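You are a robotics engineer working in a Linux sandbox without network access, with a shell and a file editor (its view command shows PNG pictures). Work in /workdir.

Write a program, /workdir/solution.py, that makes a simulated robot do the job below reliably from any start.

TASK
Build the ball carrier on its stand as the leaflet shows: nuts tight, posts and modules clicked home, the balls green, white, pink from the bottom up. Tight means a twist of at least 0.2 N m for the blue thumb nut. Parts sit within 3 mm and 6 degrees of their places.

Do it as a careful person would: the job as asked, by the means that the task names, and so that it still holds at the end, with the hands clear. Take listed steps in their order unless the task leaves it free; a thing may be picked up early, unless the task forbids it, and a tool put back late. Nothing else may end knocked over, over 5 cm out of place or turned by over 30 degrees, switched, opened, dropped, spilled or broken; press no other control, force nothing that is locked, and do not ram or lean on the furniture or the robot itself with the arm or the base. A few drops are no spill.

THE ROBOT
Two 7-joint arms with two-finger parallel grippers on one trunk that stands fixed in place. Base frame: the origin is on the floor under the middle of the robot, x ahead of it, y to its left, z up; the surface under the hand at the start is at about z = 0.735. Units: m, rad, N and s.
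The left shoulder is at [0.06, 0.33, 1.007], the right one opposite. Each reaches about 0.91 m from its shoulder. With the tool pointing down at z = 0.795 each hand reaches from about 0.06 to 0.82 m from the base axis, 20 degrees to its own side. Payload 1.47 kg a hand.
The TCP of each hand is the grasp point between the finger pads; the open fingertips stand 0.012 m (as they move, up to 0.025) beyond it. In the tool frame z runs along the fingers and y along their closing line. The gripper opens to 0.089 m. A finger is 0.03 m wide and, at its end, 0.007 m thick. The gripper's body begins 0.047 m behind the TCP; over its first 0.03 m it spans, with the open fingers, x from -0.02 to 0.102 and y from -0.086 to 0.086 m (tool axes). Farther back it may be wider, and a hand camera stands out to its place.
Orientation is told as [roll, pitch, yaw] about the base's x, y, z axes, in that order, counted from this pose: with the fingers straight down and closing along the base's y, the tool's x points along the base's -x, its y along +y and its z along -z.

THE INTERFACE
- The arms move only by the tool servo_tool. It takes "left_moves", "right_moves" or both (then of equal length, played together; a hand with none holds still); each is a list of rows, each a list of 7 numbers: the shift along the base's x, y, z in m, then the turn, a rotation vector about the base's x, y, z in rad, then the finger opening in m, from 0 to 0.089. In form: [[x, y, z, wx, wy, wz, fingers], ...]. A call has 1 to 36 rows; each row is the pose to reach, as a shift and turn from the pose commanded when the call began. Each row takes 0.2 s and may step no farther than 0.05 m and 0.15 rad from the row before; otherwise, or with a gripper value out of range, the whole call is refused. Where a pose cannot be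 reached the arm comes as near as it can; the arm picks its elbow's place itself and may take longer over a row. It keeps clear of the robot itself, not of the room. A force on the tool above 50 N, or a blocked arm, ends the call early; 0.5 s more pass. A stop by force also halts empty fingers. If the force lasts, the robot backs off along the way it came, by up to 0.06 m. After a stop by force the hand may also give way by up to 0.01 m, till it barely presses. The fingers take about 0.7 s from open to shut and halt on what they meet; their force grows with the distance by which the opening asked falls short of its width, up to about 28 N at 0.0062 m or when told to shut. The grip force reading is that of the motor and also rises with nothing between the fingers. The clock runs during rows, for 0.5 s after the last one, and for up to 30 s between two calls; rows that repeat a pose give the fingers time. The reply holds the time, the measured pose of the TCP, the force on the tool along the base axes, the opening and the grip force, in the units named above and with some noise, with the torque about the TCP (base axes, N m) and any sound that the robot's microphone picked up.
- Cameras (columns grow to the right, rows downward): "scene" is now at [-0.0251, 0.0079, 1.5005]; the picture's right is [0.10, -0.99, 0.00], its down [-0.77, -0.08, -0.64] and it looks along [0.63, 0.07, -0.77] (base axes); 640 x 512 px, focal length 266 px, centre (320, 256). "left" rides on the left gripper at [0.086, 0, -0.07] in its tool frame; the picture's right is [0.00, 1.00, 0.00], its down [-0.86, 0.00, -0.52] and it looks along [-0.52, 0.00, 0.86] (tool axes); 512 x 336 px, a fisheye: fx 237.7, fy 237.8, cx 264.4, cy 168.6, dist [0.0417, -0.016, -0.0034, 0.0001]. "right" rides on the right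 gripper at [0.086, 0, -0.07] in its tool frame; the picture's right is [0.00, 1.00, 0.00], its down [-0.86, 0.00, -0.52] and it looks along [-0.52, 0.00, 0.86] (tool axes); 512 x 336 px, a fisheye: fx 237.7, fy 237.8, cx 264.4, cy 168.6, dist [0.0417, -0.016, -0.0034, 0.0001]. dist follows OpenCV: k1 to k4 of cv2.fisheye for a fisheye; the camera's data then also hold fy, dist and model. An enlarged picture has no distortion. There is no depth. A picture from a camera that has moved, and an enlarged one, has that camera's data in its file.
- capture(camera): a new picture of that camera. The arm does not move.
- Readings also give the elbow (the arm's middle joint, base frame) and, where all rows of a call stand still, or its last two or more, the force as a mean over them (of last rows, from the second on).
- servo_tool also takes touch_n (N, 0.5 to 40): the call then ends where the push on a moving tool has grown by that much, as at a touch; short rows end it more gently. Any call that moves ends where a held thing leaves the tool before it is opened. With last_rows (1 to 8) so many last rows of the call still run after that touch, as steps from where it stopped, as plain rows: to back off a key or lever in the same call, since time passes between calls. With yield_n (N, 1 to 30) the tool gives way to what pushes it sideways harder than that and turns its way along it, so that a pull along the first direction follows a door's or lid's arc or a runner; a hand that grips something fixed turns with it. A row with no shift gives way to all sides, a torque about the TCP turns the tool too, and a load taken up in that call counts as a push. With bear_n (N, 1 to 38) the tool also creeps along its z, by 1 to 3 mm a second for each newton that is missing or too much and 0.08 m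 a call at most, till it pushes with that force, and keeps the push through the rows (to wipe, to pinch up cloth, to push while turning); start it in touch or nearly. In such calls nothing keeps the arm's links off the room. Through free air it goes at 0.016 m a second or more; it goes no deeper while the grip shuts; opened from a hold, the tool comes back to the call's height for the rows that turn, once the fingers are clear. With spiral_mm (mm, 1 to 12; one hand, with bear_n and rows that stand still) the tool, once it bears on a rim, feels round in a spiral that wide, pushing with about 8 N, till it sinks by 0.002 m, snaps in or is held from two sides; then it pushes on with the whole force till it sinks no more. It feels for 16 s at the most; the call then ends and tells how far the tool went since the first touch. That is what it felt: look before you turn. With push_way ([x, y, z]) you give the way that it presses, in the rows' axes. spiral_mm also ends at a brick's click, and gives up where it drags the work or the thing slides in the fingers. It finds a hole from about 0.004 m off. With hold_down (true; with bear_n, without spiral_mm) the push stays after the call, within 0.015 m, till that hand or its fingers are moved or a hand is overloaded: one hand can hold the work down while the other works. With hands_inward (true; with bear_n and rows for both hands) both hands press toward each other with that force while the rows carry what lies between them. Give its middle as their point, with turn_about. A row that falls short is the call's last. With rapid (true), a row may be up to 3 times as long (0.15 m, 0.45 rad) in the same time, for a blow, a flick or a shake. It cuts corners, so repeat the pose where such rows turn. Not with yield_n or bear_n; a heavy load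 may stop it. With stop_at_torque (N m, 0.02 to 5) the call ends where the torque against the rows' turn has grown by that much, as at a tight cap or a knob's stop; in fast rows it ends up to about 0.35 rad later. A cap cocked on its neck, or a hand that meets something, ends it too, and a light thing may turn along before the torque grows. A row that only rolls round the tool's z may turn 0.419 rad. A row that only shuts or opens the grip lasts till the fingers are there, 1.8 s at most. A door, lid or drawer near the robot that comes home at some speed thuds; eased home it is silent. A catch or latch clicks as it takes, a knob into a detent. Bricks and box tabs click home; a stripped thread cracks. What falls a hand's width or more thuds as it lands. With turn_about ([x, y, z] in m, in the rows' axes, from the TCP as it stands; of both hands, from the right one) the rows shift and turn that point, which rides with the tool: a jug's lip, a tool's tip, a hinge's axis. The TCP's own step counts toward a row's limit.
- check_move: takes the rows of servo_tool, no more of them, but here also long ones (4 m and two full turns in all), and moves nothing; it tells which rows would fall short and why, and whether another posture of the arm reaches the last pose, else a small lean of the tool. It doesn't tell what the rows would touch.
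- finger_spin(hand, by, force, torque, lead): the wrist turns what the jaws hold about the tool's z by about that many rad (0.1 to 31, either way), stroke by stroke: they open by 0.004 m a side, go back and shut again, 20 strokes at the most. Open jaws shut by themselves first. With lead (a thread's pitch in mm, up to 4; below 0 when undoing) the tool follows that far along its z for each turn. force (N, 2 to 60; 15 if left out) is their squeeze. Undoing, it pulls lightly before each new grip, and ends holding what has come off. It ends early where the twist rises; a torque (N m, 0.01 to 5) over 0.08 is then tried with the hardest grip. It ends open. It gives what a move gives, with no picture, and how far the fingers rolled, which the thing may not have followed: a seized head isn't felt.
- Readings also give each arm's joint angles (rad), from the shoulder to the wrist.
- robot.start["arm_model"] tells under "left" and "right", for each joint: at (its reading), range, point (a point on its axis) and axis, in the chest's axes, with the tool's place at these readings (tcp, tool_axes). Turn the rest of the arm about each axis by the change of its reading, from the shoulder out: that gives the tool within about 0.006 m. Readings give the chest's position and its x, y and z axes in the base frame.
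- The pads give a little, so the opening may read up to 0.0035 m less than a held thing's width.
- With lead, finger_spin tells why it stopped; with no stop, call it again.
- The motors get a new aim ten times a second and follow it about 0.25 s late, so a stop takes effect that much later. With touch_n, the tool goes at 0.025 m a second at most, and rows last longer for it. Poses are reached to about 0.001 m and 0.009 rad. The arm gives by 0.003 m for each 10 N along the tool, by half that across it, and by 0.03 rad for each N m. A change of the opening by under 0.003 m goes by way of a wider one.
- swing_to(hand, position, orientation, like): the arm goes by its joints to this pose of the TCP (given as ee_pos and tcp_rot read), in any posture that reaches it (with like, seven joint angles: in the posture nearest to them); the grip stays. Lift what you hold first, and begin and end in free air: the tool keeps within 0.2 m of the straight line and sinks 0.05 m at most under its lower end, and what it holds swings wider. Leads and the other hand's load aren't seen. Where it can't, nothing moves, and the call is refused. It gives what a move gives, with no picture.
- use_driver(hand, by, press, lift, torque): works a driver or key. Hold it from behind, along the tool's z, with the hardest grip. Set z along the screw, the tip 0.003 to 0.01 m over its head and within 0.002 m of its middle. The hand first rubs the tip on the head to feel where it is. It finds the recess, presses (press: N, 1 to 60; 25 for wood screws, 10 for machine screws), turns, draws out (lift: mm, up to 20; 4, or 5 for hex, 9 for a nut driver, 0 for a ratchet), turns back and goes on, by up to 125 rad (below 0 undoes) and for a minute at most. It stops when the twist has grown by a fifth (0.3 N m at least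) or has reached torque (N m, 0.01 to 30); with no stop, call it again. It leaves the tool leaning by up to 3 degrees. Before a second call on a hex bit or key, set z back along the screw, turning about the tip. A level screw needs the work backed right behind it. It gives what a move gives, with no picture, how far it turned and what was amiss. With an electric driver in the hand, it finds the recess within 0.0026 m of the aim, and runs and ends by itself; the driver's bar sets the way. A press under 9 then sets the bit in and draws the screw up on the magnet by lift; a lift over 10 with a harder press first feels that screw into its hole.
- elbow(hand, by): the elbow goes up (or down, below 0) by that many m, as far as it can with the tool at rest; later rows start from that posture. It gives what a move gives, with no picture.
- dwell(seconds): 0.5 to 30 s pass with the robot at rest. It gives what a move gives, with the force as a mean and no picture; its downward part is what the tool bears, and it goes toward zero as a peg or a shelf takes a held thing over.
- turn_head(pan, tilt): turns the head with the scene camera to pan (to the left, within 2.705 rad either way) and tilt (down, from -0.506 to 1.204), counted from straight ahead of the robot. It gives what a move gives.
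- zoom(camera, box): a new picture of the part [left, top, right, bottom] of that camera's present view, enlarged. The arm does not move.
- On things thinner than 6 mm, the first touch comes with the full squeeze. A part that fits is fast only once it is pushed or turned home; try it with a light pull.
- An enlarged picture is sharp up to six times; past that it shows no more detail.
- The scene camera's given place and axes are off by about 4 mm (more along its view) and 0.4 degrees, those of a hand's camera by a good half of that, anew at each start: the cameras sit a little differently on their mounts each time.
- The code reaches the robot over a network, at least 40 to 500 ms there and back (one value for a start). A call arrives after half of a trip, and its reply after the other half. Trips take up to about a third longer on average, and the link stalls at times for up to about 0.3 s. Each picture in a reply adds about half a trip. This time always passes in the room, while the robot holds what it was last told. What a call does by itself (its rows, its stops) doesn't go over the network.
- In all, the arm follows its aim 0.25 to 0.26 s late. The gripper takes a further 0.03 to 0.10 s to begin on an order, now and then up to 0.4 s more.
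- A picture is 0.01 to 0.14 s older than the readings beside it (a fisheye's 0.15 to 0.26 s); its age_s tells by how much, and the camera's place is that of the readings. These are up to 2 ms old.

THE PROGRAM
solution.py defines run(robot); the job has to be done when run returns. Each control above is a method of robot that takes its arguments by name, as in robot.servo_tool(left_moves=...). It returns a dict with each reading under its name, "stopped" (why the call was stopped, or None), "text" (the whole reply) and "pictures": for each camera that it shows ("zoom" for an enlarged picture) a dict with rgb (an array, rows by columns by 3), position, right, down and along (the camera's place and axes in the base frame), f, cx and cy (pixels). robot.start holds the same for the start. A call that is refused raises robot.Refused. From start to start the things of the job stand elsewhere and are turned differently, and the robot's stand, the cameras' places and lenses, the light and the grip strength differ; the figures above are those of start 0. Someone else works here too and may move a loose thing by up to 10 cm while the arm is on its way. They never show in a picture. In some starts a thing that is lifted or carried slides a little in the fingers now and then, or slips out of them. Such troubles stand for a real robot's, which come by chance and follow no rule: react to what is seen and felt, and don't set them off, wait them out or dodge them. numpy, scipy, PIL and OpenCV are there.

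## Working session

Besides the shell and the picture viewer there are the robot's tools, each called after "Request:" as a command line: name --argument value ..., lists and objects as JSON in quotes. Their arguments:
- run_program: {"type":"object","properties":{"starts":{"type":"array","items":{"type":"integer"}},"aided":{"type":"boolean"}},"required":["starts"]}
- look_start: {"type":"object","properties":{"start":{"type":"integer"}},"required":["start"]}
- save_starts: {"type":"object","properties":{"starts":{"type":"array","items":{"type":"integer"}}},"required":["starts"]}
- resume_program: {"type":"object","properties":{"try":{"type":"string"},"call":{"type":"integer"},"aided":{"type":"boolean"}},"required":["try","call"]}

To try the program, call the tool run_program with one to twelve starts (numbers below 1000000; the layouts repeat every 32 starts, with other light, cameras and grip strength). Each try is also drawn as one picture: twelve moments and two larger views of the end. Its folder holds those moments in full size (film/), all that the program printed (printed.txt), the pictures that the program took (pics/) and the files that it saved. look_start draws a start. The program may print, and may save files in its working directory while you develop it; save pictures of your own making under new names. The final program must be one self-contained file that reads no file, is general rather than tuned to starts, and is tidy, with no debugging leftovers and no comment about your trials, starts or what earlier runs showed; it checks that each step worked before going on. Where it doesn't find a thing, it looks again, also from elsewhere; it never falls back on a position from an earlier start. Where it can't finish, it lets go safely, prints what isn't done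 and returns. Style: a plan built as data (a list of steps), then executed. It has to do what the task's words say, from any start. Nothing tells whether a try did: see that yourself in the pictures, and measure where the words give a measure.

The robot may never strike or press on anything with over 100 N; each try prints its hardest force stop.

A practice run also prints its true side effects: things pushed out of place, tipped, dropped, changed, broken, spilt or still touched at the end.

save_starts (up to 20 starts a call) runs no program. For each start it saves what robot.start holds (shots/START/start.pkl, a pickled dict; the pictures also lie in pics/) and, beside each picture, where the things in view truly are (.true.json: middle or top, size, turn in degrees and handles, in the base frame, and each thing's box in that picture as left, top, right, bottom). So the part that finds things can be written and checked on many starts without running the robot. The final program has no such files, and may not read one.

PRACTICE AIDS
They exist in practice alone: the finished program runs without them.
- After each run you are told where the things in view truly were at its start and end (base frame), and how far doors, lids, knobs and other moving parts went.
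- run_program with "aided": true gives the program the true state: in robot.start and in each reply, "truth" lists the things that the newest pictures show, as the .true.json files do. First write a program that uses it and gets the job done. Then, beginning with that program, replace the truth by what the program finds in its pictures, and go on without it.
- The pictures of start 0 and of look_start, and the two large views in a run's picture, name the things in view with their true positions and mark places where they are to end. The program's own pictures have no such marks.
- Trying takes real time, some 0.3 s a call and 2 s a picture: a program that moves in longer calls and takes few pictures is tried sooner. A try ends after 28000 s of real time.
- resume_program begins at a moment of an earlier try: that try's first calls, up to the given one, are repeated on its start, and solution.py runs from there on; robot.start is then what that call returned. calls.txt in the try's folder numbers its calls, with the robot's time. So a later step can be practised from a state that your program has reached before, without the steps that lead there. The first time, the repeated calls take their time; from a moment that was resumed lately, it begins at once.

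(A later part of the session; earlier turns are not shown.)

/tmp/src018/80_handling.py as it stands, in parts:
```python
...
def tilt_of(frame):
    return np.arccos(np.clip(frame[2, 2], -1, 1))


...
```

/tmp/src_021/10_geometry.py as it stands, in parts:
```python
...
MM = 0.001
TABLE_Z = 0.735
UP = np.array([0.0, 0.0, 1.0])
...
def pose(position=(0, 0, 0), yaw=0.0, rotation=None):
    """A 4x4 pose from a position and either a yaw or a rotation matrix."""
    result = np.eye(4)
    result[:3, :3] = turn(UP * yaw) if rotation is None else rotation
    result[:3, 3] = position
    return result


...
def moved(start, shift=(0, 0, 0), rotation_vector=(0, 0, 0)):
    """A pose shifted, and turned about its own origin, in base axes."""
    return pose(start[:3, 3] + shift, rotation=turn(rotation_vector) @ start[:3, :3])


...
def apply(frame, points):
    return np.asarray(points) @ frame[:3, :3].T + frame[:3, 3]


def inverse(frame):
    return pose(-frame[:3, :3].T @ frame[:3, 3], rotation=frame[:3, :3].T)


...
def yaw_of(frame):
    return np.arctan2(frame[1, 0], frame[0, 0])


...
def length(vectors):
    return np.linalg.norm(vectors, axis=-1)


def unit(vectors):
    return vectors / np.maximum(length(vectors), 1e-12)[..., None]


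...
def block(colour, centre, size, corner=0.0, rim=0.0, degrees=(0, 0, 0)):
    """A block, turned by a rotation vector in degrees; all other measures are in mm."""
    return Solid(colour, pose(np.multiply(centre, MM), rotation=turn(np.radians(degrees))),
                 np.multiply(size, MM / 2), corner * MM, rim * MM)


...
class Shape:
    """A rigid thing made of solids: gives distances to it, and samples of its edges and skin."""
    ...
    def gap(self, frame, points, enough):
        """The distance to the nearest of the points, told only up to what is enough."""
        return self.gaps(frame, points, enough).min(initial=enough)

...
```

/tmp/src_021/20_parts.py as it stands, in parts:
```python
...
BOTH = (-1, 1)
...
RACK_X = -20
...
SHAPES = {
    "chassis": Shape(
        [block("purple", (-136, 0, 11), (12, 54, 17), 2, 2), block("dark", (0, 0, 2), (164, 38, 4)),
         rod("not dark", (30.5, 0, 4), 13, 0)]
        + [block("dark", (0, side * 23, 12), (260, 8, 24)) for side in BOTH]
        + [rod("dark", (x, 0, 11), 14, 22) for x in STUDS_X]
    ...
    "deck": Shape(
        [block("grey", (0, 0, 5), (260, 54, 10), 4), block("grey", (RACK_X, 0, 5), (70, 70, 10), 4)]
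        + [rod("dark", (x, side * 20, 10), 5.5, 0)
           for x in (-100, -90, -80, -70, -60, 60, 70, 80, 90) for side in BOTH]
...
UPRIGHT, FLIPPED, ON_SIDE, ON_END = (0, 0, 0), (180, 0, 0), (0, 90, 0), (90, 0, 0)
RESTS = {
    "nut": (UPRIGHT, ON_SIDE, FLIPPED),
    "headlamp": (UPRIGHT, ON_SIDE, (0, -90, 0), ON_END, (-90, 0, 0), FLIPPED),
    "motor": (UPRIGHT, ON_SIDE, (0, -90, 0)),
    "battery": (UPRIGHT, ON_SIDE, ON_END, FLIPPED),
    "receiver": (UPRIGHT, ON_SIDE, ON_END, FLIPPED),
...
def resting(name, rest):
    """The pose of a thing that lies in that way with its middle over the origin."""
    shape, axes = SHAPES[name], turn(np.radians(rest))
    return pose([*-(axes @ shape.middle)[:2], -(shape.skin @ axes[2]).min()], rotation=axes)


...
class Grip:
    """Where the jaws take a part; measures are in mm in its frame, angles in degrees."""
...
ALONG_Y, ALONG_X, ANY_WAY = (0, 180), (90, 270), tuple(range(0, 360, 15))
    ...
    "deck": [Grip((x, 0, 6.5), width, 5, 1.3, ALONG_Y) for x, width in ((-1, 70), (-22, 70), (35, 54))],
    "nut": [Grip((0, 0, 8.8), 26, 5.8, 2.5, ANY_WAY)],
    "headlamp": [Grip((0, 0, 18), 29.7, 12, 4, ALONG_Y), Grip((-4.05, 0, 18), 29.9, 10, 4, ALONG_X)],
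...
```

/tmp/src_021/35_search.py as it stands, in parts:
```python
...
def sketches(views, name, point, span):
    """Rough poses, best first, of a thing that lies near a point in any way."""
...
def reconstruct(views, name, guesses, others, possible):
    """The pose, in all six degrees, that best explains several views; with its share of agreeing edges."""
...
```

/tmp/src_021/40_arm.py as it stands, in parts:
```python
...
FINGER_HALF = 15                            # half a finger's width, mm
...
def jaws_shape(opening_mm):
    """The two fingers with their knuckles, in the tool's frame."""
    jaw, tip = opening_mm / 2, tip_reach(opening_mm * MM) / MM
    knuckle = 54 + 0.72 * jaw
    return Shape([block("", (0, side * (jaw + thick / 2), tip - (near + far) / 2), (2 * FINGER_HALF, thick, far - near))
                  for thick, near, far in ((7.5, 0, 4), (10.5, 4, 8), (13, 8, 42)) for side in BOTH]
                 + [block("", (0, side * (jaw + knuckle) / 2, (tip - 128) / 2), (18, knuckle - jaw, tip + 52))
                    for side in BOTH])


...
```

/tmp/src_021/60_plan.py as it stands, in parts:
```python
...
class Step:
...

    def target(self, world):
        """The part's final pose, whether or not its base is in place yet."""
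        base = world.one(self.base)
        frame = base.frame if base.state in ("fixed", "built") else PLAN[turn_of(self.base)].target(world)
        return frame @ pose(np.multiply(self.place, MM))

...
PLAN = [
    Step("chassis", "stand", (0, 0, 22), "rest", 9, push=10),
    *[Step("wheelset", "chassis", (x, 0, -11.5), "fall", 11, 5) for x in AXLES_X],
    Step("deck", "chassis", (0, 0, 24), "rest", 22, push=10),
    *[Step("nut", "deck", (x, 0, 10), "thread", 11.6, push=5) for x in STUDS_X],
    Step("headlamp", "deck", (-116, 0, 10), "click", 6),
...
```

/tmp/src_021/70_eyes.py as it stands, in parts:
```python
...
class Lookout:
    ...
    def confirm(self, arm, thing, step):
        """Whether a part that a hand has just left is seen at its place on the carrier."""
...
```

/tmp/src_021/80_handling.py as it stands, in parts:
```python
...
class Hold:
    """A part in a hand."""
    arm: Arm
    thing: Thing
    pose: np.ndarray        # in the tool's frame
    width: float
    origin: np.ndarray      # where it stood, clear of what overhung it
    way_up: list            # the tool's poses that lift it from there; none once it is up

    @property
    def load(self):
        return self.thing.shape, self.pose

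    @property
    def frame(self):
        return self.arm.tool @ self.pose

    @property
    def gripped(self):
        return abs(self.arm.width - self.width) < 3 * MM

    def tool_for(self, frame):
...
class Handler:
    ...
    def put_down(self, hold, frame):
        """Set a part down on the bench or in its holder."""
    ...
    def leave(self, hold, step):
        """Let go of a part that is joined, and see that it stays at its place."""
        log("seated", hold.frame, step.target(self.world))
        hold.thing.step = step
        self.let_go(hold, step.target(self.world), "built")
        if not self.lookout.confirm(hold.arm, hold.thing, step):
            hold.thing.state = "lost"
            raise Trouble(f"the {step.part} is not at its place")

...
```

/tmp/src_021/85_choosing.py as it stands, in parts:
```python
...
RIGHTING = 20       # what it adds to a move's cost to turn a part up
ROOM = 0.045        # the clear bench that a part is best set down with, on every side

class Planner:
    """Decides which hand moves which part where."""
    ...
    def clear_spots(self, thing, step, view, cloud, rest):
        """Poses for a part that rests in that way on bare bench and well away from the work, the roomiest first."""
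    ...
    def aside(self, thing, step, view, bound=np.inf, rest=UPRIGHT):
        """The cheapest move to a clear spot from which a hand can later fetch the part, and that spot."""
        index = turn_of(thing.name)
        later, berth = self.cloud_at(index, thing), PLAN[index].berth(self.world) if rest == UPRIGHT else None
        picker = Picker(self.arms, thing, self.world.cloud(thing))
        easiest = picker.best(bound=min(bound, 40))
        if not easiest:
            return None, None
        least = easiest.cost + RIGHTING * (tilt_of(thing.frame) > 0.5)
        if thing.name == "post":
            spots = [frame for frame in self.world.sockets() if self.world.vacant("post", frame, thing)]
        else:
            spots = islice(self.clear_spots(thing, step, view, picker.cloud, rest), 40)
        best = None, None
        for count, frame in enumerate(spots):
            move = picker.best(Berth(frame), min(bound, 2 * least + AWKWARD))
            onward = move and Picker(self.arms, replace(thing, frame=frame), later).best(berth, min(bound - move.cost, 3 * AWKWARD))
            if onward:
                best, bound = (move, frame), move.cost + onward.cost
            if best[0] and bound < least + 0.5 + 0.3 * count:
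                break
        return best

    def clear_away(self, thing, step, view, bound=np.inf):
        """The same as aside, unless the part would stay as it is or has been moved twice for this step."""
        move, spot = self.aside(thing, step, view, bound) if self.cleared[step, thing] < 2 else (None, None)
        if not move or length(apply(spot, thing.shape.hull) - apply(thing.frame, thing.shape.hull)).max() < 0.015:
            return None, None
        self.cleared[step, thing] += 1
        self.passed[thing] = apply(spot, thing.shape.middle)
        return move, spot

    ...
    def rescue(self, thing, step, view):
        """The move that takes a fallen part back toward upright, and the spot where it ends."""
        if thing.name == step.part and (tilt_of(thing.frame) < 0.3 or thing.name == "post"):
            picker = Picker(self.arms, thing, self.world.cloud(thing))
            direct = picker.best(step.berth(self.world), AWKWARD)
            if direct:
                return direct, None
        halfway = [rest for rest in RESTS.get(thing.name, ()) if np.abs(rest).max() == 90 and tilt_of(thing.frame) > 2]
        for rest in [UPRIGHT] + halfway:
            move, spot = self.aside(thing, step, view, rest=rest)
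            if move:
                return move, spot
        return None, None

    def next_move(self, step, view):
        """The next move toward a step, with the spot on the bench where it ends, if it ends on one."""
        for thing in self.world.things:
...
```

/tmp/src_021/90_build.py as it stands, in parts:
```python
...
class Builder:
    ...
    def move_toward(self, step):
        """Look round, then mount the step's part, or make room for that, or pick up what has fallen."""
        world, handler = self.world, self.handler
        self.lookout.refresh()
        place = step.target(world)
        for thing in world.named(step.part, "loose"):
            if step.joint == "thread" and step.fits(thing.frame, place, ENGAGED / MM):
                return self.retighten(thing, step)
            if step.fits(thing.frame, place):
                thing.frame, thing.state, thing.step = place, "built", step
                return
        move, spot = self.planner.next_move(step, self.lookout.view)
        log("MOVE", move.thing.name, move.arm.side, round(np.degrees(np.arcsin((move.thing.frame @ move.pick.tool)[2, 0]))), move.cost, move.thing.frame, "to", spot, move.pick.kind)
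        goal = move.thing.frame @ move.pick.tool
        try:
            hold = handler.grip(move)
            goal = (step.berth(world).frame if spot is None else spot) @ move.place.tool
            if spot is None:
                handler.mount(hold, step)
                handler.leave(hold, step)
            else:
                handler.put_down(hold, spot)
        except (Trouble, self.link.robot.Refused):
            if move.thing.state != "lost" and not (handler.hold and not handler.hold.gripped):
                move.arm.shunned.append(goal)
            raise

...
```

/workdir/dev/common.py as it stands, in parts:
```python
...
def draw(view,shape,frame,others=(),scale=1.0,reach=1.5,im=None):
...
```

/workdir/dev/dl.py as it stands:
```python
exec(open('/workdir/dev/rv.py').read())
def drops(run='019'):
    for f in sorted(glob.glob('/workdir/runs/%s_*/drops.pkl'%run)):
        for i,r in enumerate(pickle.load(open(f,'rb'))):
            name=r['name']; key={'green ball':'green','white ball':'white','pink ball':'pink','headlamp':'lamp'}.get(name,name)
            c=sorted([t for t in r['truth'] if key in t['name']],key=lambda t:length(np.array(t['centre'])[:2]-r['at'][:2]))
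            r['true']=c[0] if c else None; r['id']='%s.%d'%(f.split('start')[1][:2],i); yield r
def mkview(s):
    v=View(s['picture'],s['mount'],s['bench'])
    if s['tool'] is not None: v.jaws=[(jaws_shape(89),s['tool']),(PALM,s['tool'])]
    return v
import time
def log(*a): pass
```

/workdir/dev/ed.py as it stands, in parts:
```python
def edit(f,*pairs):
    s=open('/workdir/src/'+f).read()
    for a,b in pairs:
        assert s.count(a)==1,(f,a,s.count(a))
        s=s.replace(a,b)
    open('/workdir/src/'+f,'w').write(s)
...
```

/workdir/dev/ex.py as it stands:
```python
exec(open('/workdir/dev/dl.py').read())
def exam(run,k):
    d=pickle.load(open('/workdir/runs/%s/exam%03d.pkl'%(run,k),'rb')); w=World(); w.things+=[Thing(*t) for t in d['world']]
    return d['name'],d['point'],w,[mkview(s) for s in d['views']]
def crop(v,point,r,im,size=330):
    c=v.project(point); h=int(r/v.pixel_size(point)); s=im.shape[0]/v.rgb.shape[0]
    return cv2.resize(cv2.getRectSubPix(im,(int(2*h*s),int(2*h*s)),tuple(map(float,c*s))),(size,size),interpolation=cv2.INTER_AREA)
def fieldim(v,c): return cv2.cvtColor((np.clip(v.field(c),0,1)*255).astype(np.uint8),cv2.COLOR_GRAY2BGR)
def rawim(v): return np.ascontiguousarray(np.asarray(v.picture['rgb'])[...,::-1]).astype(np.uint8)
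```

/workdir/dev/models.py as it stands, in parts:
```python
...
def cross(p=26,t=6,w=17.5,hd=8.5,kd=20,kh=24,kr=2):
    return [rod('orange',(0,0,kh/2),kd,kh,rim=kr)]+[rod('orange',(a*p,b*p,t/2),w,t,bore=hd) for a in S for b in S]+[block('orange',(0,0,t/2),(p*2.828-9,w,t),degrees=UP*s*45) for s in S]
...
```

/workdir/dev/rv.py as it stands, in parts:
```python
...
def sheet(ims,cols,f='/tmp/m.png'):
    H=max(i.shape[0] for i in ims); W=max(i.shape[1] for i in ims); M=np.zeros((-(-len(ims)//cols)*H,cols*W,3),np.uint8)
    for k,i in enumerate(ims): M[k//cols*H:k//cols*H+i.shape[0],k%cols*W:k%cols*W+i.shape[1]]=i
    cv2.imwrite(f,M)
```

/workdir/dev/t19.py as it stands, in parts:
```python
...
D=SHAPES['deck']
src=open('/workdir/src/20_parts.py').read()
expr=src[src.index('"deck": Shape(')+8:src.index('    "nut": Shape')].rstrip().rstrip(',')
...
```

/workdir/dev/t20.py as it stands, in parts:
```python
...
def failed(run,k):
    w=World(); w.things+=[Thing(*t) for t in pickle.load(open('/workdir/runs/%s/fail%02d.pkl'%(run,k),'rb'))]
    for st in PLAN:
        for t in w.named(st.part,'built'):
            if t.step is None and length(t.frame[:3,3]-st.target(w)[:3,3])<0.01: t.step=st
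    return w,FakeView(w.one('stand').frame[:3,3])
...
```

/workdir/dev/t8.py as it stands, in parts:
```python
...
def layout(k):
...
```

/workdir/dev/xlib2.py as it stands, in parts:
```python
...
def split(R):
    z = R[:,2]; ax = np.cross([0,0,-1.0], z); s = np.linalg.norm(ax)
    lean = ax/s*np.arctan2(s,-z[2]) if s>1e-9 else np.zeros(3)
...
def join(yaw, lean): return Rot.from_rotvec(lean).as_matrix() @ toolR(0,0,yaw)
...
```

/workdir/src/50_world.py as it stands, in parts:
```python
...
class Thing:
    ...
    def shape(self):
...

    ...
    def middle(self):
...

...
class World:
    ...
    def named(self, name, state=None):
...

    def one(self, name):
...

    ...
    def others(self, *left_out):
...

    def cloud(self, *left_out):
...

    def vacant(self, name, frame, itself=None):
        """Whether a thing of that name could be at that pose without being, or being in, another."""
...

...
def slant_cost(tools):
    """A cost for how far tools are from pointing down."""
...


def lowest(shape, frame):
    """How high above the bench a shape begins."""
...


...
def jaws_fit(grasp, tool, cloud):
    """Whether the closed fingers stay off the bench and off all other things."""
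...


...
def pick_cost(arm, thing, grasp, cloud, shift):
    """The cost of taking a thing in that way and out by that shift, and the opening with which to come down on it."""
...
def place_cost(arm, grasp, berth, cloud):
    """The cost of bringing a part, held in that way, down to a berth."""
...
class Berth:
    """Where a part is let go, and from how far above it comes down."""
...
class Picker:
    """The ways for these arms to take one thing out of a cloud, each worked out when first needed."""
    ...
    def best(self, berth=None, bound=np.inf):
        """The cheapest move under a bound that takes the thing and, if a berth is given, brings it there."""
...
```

View /tmp/m.png

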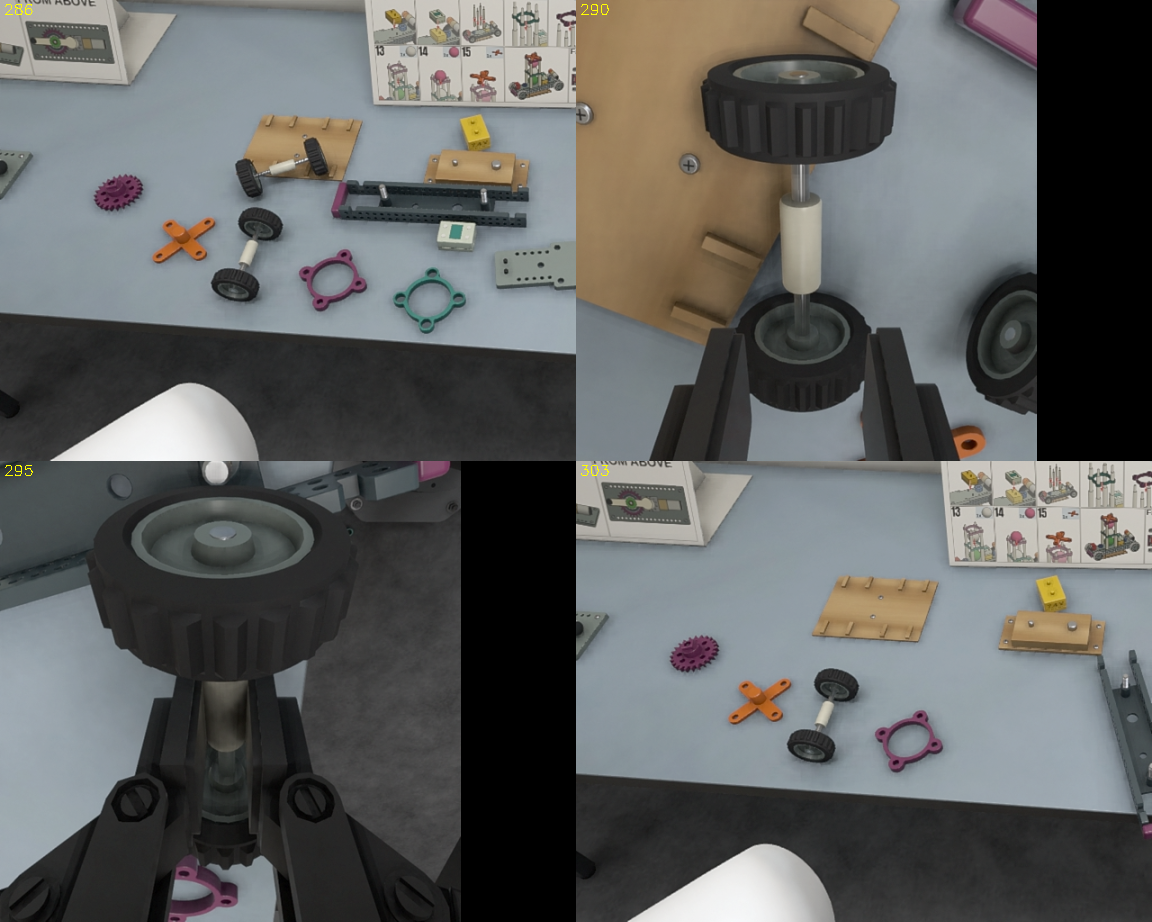

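```bash
cd /workdir && cp -r src /tmp/src_023 && cat dev/ed.py && cat > /tmp/e1.py <<'E'
exec(open('/workdir/dev/ed.py').read())
edit('20_parts.py',
('''        [block("grey", (0, 0, 5), (260, 54, 10), 4), block("grey", (RACK_X, 0, 5), (70, 70, 10), 4)]
''','''        [block("grey", (0, 0, 5), (260, 54, 10), 4), block("grey", (RACK_X, 0, 5), (70, 70, 10), 4),
         block("", (0, 0, 1), (264, 50, 2))]        # hides the foot of each end, which lies in shade
'''),
('''Grip((0, 0, 8.8), 26, 5.8, 2.5, ANY_WAY)''','''Grip((0, 0, 7.4), 26, 4.4, 2.5, ANY_WAY)'''))
edit('80_handling.py',
('''        """Let go of a part that is joined, and see that it stays at its place."""''',
 '''        """Let go of a part that is joined. One that has neither snapped nor come tight must be seen at its place."""'''),
('''        if not self.lookout.confirm(hold.arm, hold.thing, step):''','''        if not step.fastened and not self.lookout.confirm(hold.arm, hold.thing, step):'''))
edit('60_plan.py',
('''    def target(self, world):''','''    @property
    def fastened(self):
        return self.joint in ("click", "thread")

    def target(self, world):'''))
edit('85_choosing.py',
('''        self.cleared[step, thing] += 1
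''',''))
edit('90_build.py',
('''                handler.put_down(hold, spot)
''','''                handler.put_down(hold, spot)
                self.planner.cleared[step, move.thing] += 1
'''))
E
python /tmp/e1.py
cat > dev/t21.py <<'E'
# Monte Carlo: a part lies at random near the carrier at its step; can the planner mount it?  t21.py steps count [seed]
exec(open('/workdir/dev/t20.py').read().split('\nif __name__')[0])
def scene(k,seed):
    rng=np.random.default_rng(seed*100+k); w,view=layout(int(rng.choice([2,4,5,6,8,10,12,14,15,16,18,19])))
    for st in PLAN[:k]:
        t=w.named(st.part,'loose')[0]; t.frame=st.target(w); t.state='built'; t.step=st
    for t in list(w.things):
        if t.state=='loose' and t.name!=PLAN[k].part and t.name!='post' and abs(t.middle[0]-w.one('stand').frame[0,3])<0.11 and abs(t.middle[1]-w.one('stand').frame[1,3])<0.2: w.things.remove(t)
    th=w.named(PLAN[k].part,'loose')[0]; cloud=w.cloud(th); c=w.one('stand').frame[:3,3]
    rests=[r for r in RESTS.get(th.name,[UPRIGHT]) if th.name!='post' or r==ON_SIDE]
    while True:
        rest=rests[rng.integers(len(rests))] if rng.random()<0.7 else rests[0]
        yaw=rng.uniform(0,6.3) if rng.random()<0.5 else rng.normal(np.pi/2*rng.choice([-1,1]),0.2)
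        f=pose(c+[rng.normal(0,0.07),rng.uniform(-0.2,0.2),0],yaw)@resting(th.name,rest)
        if th.shape.gap(f,cloud,0.01)>0.5*MM and w.vacant(th.name,f,th) and w.one('stand').shape.gap(w.one('stand').frame,apply(f,th.shape.skin),MM)>0 and apply(f,th.shape.skin)[:,0].max()<c[0]+0.14: break
    th.frame=f; th.examined=True
    for t in w.named(th.name,'loose'):
        if t is not th and t.name!='post': w.things.remove(t)
    return w,view,th,rest
def solve(w,view,th,k):
    P=Planner(w,arms); st=PLAN[k]; out=[]
    for tries in range(7):
        try: move,spot=P.next_move(st,view)
        except Trouble: return False,out
        out.append('%s%s%.0f'%('' if move.thing is th else move.thing.name[:4]+':',move.arm.side[0],move.cost))
        if spot is None: return move.thing is th,out
        move.thing.frame=spot; P.cleared[st,move.thing]+=1
        if move.thing is th and (th.name=='post' and tilt_of(spot)<0.1): return True,out
        move.thing.examined=tilt_of(spot)>0.1
    return False,out
if __name__=='__main__':
  for k in map(int,sys.argv[1].split(',')):
    bad=0; T0=time.time(); N=int(sys.argv[2]); S=int(sys.argv[3]) if len(sys.argv)>3 else 0; worst=0; L=[]
    for seed in range(S,S+N):
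        w,view,th,rest=scene(k,seed); at=(th.middle-w.one('stand').frame[:3,3])/MM; f=th.frame; t0=time.time()
        ok,out=solve(w,view,th,k); worst=max(worst,time.time()-t0)
        if not ok: bad+=1; L.append('%d:(%.0f,%.0f y%.0f X%.0f)%s%s'%(seed,*at[:2],np.degrees(yaw_of(f@inverse(resting(th.name,rest)))),w.one('stand').frame[0,3]*1e3,'' if rest==UPRIGHT else rest,' '.join(out[:3])))
    print(k,PLAN[k].part,'failed %d/%d'%(bad,N),'%.0fs worst %.0fs'%(time.time()-T0,worst),' '.join(L[:7]),flush=True)
E
(timeout 560 python dev/t21.py 0,2,3,5,6,7 16 > /tmp/a.txt 2>&1 & timeout 560 python dev/t21.py 9,14,17,19,12 16 > /tmp/b.txt 2>&1; wait); cat /tmp/a.txt /tmp/b.txt
```

```text
def edit(f,*pairs):
    s=open('/workdir/src/'+f).read()
    for a,b in pairs:
        assert s.count(a)==1,(f,a,s.count(a))
        s=s.replace(a,b)
    open('/workdir/src/'+f,'w').write(s)
def between(f,a,b,new):
    s=open('/workdir/src/'+f).read(); i=s.index(a); j=s.index(b,i) if b else len(s)
    open('/workdir/src/'+f,'w').write(s[:i]+new+s[j:])
Traceback (most recent call last):
  File "/workdir/dev/t21.py", line 36, in <module>
    ok,out=solve(w,view,th,k); worst=max(worst,time.time()-t0)
           ~~~~~^^^^^^^^^^^^^
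  File "/workdir/dev/t21.py", line 23, in solve
    try: move,spot=P.next_move(st,view)
                   ~~~~~~~~~~~^^^^^^^^^
  File "/workdir/src/85_choosing.py", line 172, in next_move
    move, spot = self.clear_away(thing, step, view)
                 ~~~~~~~~~~~~~~~^^^^^^^^^^^^^^^^^^^
  File "/workdir/src/85_choosing.py", line 131, in clear_away
    move, spot = self.aside(thing, step, view, bound) if self.cleared[step, thing] < 2 else (None, None)
                 ~~~~~~~~~~^^^^^^^^^^^^^^^^^^^^^^^^^^
  File "/workdir/src/85_choosing.py", line 120, in aside
    for count, frame in enumerate(spots):
                        ~~~~~~~~~^^^^^^^
  File "/workdir/src/85_choosing.py", line 86, in clear_spots
    work = cKDTree(np.vstack([self.carrier(len(PLAN)), self.scene_of(step, thing)])[:, :2])
                              ~~~~~~~~~~~~^^^^^^^^^^^
  File "/workdir/src/85_choosing.py", line 20, in carrier
    + [apply(step.target(self.world), SHAPES[step.part].skin) for step in PLAN[:index]])
             ~~~~~~~~~~~^^^^^^^^^^^^
  File "/workdir/src/60_plan.py", line 20, in target
    base = world.one(self.base)
  File "/workdir/src/50_world.py", line 54, in one
    return self.named(name)[0]
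           ~~~~~~~~~~~~~~~~^^^
IndexError: list index out of range
9 receiver failed 6/16 18s worst 5s 3:(86,175 y84 X523)(90, 0, 0) 4:(56,-178 y-45 X623)(0, 90, 0)pink:l1 6:(-114,-84 y-36 X524)(0, 90, 0)teal:r0 10:(66,-177 y55 X673) 12:(77,-152 y-82 X525)(0, 90, 0) 15:(92,148 y-26 X623)(90, 0, 0)
14 teal frame failed 7/16 4s worst 1s 0:(41,149 y-88 X623) 1:(84,58 y-106 X623) 2:(-43,131 y-34 X573) 5:(21,142 y146 X524) 10:(60,-113 y-8 X523) 13:(89,-20 y99 X573) 14:(44,-149 y77 X622)
17 white ball failed 0/16 6s worst 1s 
19 cross failed 5/16 6s worst 1s 6:(-4,-136 y-83 X525) 7:(67,130 y-97 X522) 8:(70,-59 y-99 X673) 13:(31,-145 y88 X622) 14:(-72,134 y114 X673)
12 post failed 16/16 14s worst 2s 0:(58,65 y79 X523)(0, 90, 0)post:l0 1:(-66,-1 y-88 X524)(0, 90, 0)post:r0 2:(79,-144 y-76 X573)(0, 90, 0)post:r1 3:(-53,-187 y-112 X573)(0, 90, 0)post:r1 4:(-36,-88 y-44 X524)(0, 90, 0)post:r0 5:(-96,-97 y84 X525)(0, 90, 0)post:l0 6:(-85,25 y49 X673)(0, 90, 0)post:r4
```

```bash
cd /workdir && cat > /tmp/e2.py <<'E'
exec(open('/workdir/dev/ed.py').read())
edit('40_arm.py',
('''    knuckle = 54 + 0.72 * jaw
    return Shape([block("", (0, side * (jaw + thick / 2), tip - (near + far) / 2), (2 * FINGER_HALF, thick, far - near))
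                  for thick, near, far in ((7.5, 0, 4), (10.5, 4, 8), (13, 8, 42)) for side in BOTH]
                 + [block("", (0, side * (jaw + knuckle) / 2, (tip - 128) / 2), (18, knuckle - jaw, tip + 52))
                    for side in BOTH])
''','''    pads = [(2 * FINGER_HALF, thick, near, far) for thick, near, far in ((7.5, 0, 4), (10.5, 4, 8), (13, 8, 42))]
    links = [(18, 29, 38, 53), (18, 54 - 0.28 * jaw, 53, tip + 90)]
    return Shape([block("", (0, side * (jaw + thick / 2), tip - (near + far) / 2), (wide, thick, far - near))
                  for wide, thick, near, far in pads + links for side in BOTH])
'''))
E
python /tmp/e2.py
python - <<'E'
s=open('/workdir/dev/t21.py').read()
s=s.replace("t.name!='post' and abs","t.name not in ('post','deck') and abs")
s=s.replace("if t is not th and t.name!='post': w.things.remove(t)","if t is not th: w.things.remove(t)")
open('/workdir/dev/t21.py','w').write(s)
E
(timeout 560 python dev/t21.py 0,2,3,5,6,7 16 > /tmp/a.txt 2>&1 & timeout 560 python dev/t21.py 9,14,19,12 16 > /tmp/b.txt 2>&1; wait); cat /tmp/a.txt /tmp/b.txt
```

```text
0 chassis failed 1/16 23s worst 4s 1:(111,-171 y90 X572)whee:l0 deck:l0
2 wheelset failed 0/16 23s worst 3s 
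3 deck failed 4/16 16s worst 5s 2:(93,-41 y95 X673) 4:(-90,-57 y-92 X523)rece:r0 teal:r0 nut:l0 9:(-103,-101 y-87 X572)moto:l0 teal:r0 rece:r0 11:(-84,-48 y84 X622)teal:r0 purp:l1
5 nut failed 11/16 49s worst 6s 1:(-17,-118 y-177 X673) 2:(-77,-80 y138 X522)(0, 90, 0) 3:(22,-174 y-73 X673)(0, 90, 0) 4:(-91,-127 y71 X525)(180, 0, 0)batt:r0 5:(-66,121 y-69 X572)(180, 0, 0) 6:(-12,-173 y-95 X524)(0, 90, 0) 7:(22,-144 y89 X524)(0, 90, 0)
6 headlamp failed 8/16 18s worst 5s 0:(-89,53 y135 X622)(90, 0, 0)teal:r0 3:(86,53 y55 X572)(90, 0, 0) 7:(81,-107 y-93 X572)(-90, 0, 0) 8:(76,-35 y86 X622)(0, -90, 0) 9:(81,-35 y-104 X523)(90, 0, 0) 10:(45,-66 y86 X522)(0, -90, 0) 12:(-58,70 y-29 X524)(0, 90, 0)teal:l0
7 motor failed 8/16 33s worst 9s 0:(-89,-182 y58 X573)(0, 90, 0) 1:(-97,20 y-48 X623)(0, -90, 0)teal:r0 pink:l1 rece:l23 2:(82,41 y-72 X623)(0, 90, 0)pink:l1 rece:l23 3:(-88,35 y78 X573)(0, 90, 0)teal:r0 7:(81,-110 y6 X673)(0, -90, 0) 9:(84,-1 y98 X622)(0, -90, 0) 10:(-10,-148 y78 X573)(0, -90, 0)whit:l0
9 receiver failed 6/16 19s worst 6s 3:(86,175 y84 X523)(90, 0, 0) 4:(56,-178 y-45 X623)(0, 90, 0)pink:l1 6:(-114,-84 y-36 X524)(0, 90, 0)teal:r0 10:(66,-177 y55 X673) 12:(77,-152 y-82 X525)(0, 90, 0) 15:(92,148 y-26 X623)(90, 0, 0)
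14 teal frame failed 7/16 4s worst 1s 0:(41,149 y-88 X623) 1:(84,58 y-106 X623) 2:(-43,131 y-34 X573) 5:(21,142 y146 X524) 10:(60,-113 y-8 X523) 13:(89,-20 y99 X573) 14:(44,-149 y77 X622)
19 cross failed 5/16 7s worst 1s 6:(-4,-136 y-83 X525) 7:(67,130 y-97 X522) 8:(70,-59 y-99 X673) 13:(31,-145 y88 X622) 14:(-72,134 y114 X673)
12 post failed 7/16 16s worst 3s 0:(58,65 y79 X523)(0, 90, 0) 1:(-66,-1 y-88 X524)(0, 90, 0)teal:r0 4:(-36,-88 y-44 X524)(0, 90, 0)teal:r0 8:(-63,-31 y80 X572)(0, 90, 0) 9:(87,-57 y86 X522)(0, 90, 0) 10:(-70,93 y-2 X673)(0, 90, 0)teal:l0 purp:l0 14:(70,80 y-102 X572)(0, 90, 0)
```

```bash
cd /workdir && cat > /tmp/e3.py <<'E'
exec(open('/workdir/dev/ed.py').read())
edit('85_choosing.py',
('''        if thing.name == "post":
            spots = [''','''        if thing.name == "post" and rest == UPRIGHT:
            spots = ['''),
('''    def clear_away(self, thing, step, view, bound=np.inf):''','''    def clear_away(self, thing, step, view, bound=np.inf, rest=UPRIGHT):'''),
('''self.aside(thing, step, view, bound) if self.cleared''','''self.aside(thing, step, view, bound, rest) if self.cleared'''),
('''            if move:
                return move, spot
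        return None, None

    def next_move''','''            if move:
                return move, spot
        same = max(RESTS.get(thing.name, [UPRIGHT]), key=lambda rest: resting(thing.name, rest)[2, :3] @ thing.frame[2, :3])
        return self.clear_away(thing, step, view, rest=same)

    def next_move'''))
E
python /tmp/e3.py
(timeout 560 python dev/t21.py 5,6,7 16 > /tmp/a.txt 2>&1 & timeout 560 python dev/t21.py 9,12 16 > /tmp/b.txt 2>&1; wait); cat /tmp/a.txt /tmp/b.txt
```

```text
5 nut failed 11/16 129s worst 21s 1:(-17,-118 y-177 X673) 2:(-77,-80 y138 X522)(0, 90, 0)r3 teal:r0 3:(22,-174 y-73 X673)(0, 90, 0)r4 cros:l0 l3 4:(-91,-127 y71 X525)(180, 0, 0)l7 head:r0 whit:l0 5:(-66,121 y-69 X572)(180, 0, 0)l10 moto:l0 6:(-12,-173 y-95 X524)(0, 90, 0)l4 7:(22,-144 y89 X524)(0, 90, 0)l9
6 headlamp failed 4/16 34s worst 17s 3:(86,53 y55 X572)(90, 0, 0)l3 moto:l0 8:(76,-35 y86 X622)(0, -90, 0) 10:(45,-66 y86 X522)(0, -90, 0) 12:(-58,70 y-29 X524)(0, 90, 0)teal:l0
7 motor failed 3/16 25s worst 4s 2:(82,41 y-72 X623)(0, 90, 0)pink:l1 rece:l23 3:(-88,35 y78 X573)(0, 90, 0)teal:r0 9:(84,-1 y98 X622)(0, -90, 0)
9 receiver failed 2/16 34s worst 12s 10:(66,-177 y55 X673) 12:(77,-152 y-82 X525)(0, 90, 0)l3 whit:l0
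12 post failed 1/16 42s worst 4s 0:(58,65 y79 X523)(0, 90, 0)
```

```bash
cd /workdir && cat > /tmp/d1.py <<'E'
exec(open('/workdir/dev/t21.py').read().split('\nif __name__')[0])
w,view,th,rest=scene(5,6); P=Planner(w,arms); st=PLAN[5]
m,spot=P.next_move(st,view); print(M(m),F(spot)); th.frame=spot
pk=Picker(arms,th,w.cloud(th)); print('easiest',M(pk.best()))
sp=list(islice(P.clear_spots(th,st,view,pk.cloud,UPRIGHT),3))
for s in sp: print(F(s),M(pk.best(Berth(s),80)))
b=Berth(sp[0]); 
for g in pk.grasps:
    t=th.frame@g.tool; u=b.frame@g.tool
    if slant_cost(t)<30 and slant_cost(u)<30 and abs(t[2,1])<0.1:
        print(g.kind[3:],'lean %.0f %.0f'%tuple(np.degrees(np.arcsin([t[2,0],u[2,0]]))),jaws_fit(g,t,pk.cloud),jaws_fit(g,u,pk.cloud),[pick_cost(a,th,g,pk.round_thing,pk.shift)[0] for a in arms],[min(place_cost(a,h,b,pk.cloud) for h in pk.grasps if h.kind==g.kind) for a in arms])
E
python /tmp/d1.py | sed 's/np.float64//g' | awk 'NR<=5 || /True True/' | head -40 | cut -c1-200
```

```text
left lean 10 cost 3.8 (0, 0, 0, 100, 0, 9) [377 -141 13 y0 tilt90]
easiest left lean 0 cost 3.0 (0, 0, 0, -90, 0, 9)
[364 -141 -0 y0 tilt0] None
[364 -81 -0 y0 tilt0] None
[324 -181 -0 y0 tilt0] None
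```

```bash
cd /workdir && python /tmp/d1.py | sed 's/np.float64//g' | awk 'NR>5' | cut -c1-100 | awk 'NR%5==0' | head -24
```

```text
(-60, -6, 9) lean 30 -60 False False [inf, inf] [inf, inf]
(-60, 0, 3) lean 30 -60 True False [(0.3869914418194096), (1.1689758040252656)] [inf, inf]
(-50, 6, 9) lean 40 -50 False False [inf, inf] [inf, inf]
(-50, -12, 3) lean 40 -50 False True [inf, inf] [inf, inf]
(-40, 0, 6) lean 50 -40 False False [inf, inf] [inf, inf]
(-40, 12, 3) lean 50 -40 True False [inf, inf] [inf, inf]
(-30, -9, 6) lean 60 -30 False False [inf, inf] [inf, inf]
(30, (9.0), (2.19)) lean -60 30 False True [inf, inf] [(0.0), (0.17755439097377668)]
(30, 6, 9) lean -60 30 False False [inf, inf] [inf, inf]
(30, -12, 3) lean -60 30 False False [inf, inf] [inf, inf]
(40, 0, 6) lean -50 40 False False [inf, inf] [inf, inf]
(40, 12, 3) lean -50 40 False True [inf, inf] [(0.0), (0.6050899493817017)]
(50, -9, 6) lean -40 50 True False [inf, (0.6689765627216613)] [inf, inf]
(60, 0, 9) lean -30 60 False False [inf, inf] [inf, inf]
(60, 9, 6) lean -30 60 False False [inf, inf] [inf, inf]
```

```bash
cd /workdir && cat > /tmp/e4.py <<'E'
exec(open('/workdir/dev/ed.py').read())
edit('85_choosing.py',
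('''        least = easiest.cost + RIGHTING * (tilt_of(thing.frame) > 0.5)
''','''        fallen = tilt_of(thing.frame) > 0.5
        least, short = easiest.cost + RIGHTING * fallen, FINGER_ROOM.get(thing.name, 0) * fallen
'''),
('''picker.best(Berth(frame), min(''','''picker.best(Berth(moved(frame, UP * short)), min('''),
('''ROOM = 0.045 ''','''FINGER_ROOM = {"nut": 8 * MM}       # how far above the bench a small part that was turned over may be let go
ROOM = 0.045 '''))
E
python /tmp/e4.py
(timeout 560 python dev/t21.py 5 24 > /tmp/a.txt 2>&1 & timeout 560 python dev/t21.py 8 24 > /tmp/b.txt 2>&1; wait); cat /tmp/a.txt /tmp/b.txt; cat > /tmp/d2.py <<'E'
exec(open('/workdir/dev/t21.py').read().split('\nif __name__')[0])
for a in sys.argv[1:]:
    run,k=a.split(':'); k=int(k); w,view=failed(run,k)
    th=[t for t in w.things if t.state=='loose' and t.examined and t.name==PLAN[k].part][0]; t0=time.time()
    print(a,solve(w,view,th,k),'%.0fs'%(time.time()-t0))
E
python /tmp/d2.py 023_start38:5 023_start47:5 023_start47:13 023_start46:13 023_start51:3
```

```text
5 nut failed 8/24 112s worst 25s 1:(-17,-118 y-177 X673) 3:(22,-174 y-73 X673)(0, 90, 0)r4 cros:l0 l3 13:(-21,-92 y150 X523) 14:(52,-162 y-93 X573)(0, 90, 0)l4 gree:l0 batt:l0 15:(1,104 y99 X523)(180, 0, 0) 18:(73,103 y-89 X524)(0, 90, 0) 20:(59,3 y89 X673)(180, 0, 0)l8 r24 teal:l0
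8 battery failed 3/24 90s worst 14s 2:(92,116 y-19 X524)(0, 90, 0)l3 teal:r0 9:(101,-135 y-106 X673) 23:(-57,-55 y-152 X525)(180, 0, 0)
023_start38:5 (True, ['r24', 'teal:l0', 'l3', 'l23', 'r0']) 7s
023_start47:5 (True, ['l11', 'r24', 'l23', 'l0']) 4s
023_start47:13 (True, ['r19', 'l3']) 3s
023_start46:13 (False, []) 1s
023_start51:3 (False, []) 0s
```

```bash
cd /workdir && cat > /tmp/d3.py <<'E'
exec(open('/workdir/dev/ex.py').read())
def F(v):
    return '[%.0f %.0f %.0f y%.0f tilt%.0f]'%(*(v[:3,3]-[0,0,TABLE_Z])*1e3,np.degrees(yaw_of(v)),np.degrees(tilt_of(v)))
ups=[np.array(u) for u in product((-1,0,1),repeat=3) if any(u)]
def rest_for(u):
    u=unit(u*1.0); ax=np.cross(u,UP); return tuple(np.degrees(unit(ax)*np.arctan2(length(ax),u[2])).round()) if length(ax) else (0,0,0) if u[2]>0 else (180,0,0)
for a in sys.argv[1:]:
    run,k=a.split(':'); name,point,w,views=exam(run,int(k)); shape=SHAPES[name]; th=w.named(name,'lost')[0]; cloud=w.cloud(th)
    def possible(frame):
        height=lowest(shape,frame); return height>-4*MM and min(height,shape.gap(frame,cloud,0.01))<7*MM and w.vacant(name,frame,th)
    old=RESTS.get(name)
    RESTS[name]=[rest_for(u) for u in ups]; t0=time.time()
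    g=sketches(views,name,point,shape.radius+0.05); t1=time.time()
    f,s=reconstruct(views,name,g[:25],w.others(th),possible)
    print(a,len(g),'%.0fs %.0fs'%(t1-t0,time.time()-t1),s,f is not None and (F(f),apply(f,shape.middle)))
    if f is not None: sheet([draw(v,shape,f,w.others(th),400/max(v.rgb.shape)) for v in views],3)
E
python /tmp/d3.py 023_start46:7 023_start46:8
```

```text
023_start46:7 130 49s 9s 0.0 False
023_start46:8 130 46s 10s 0.0 False
```

```bash
cd /workdir; ls; wc -l src/*
```

```text
__pycache__
dev
pics
runs
shots
solution.py
src
start0
   249 src/10_geometry.py
   169 src/20_parts.py
   255 src/30_vision.py
   161 src/35_search.py
   230 src/40_arm.py
   384 src/50_world.py
    60 src/60_plan.py
   333 src/70_eyes.py
   335 src/80_handling.py
   187 src/85_choosing.py
   120 src/90_build.py
  2483 total
```

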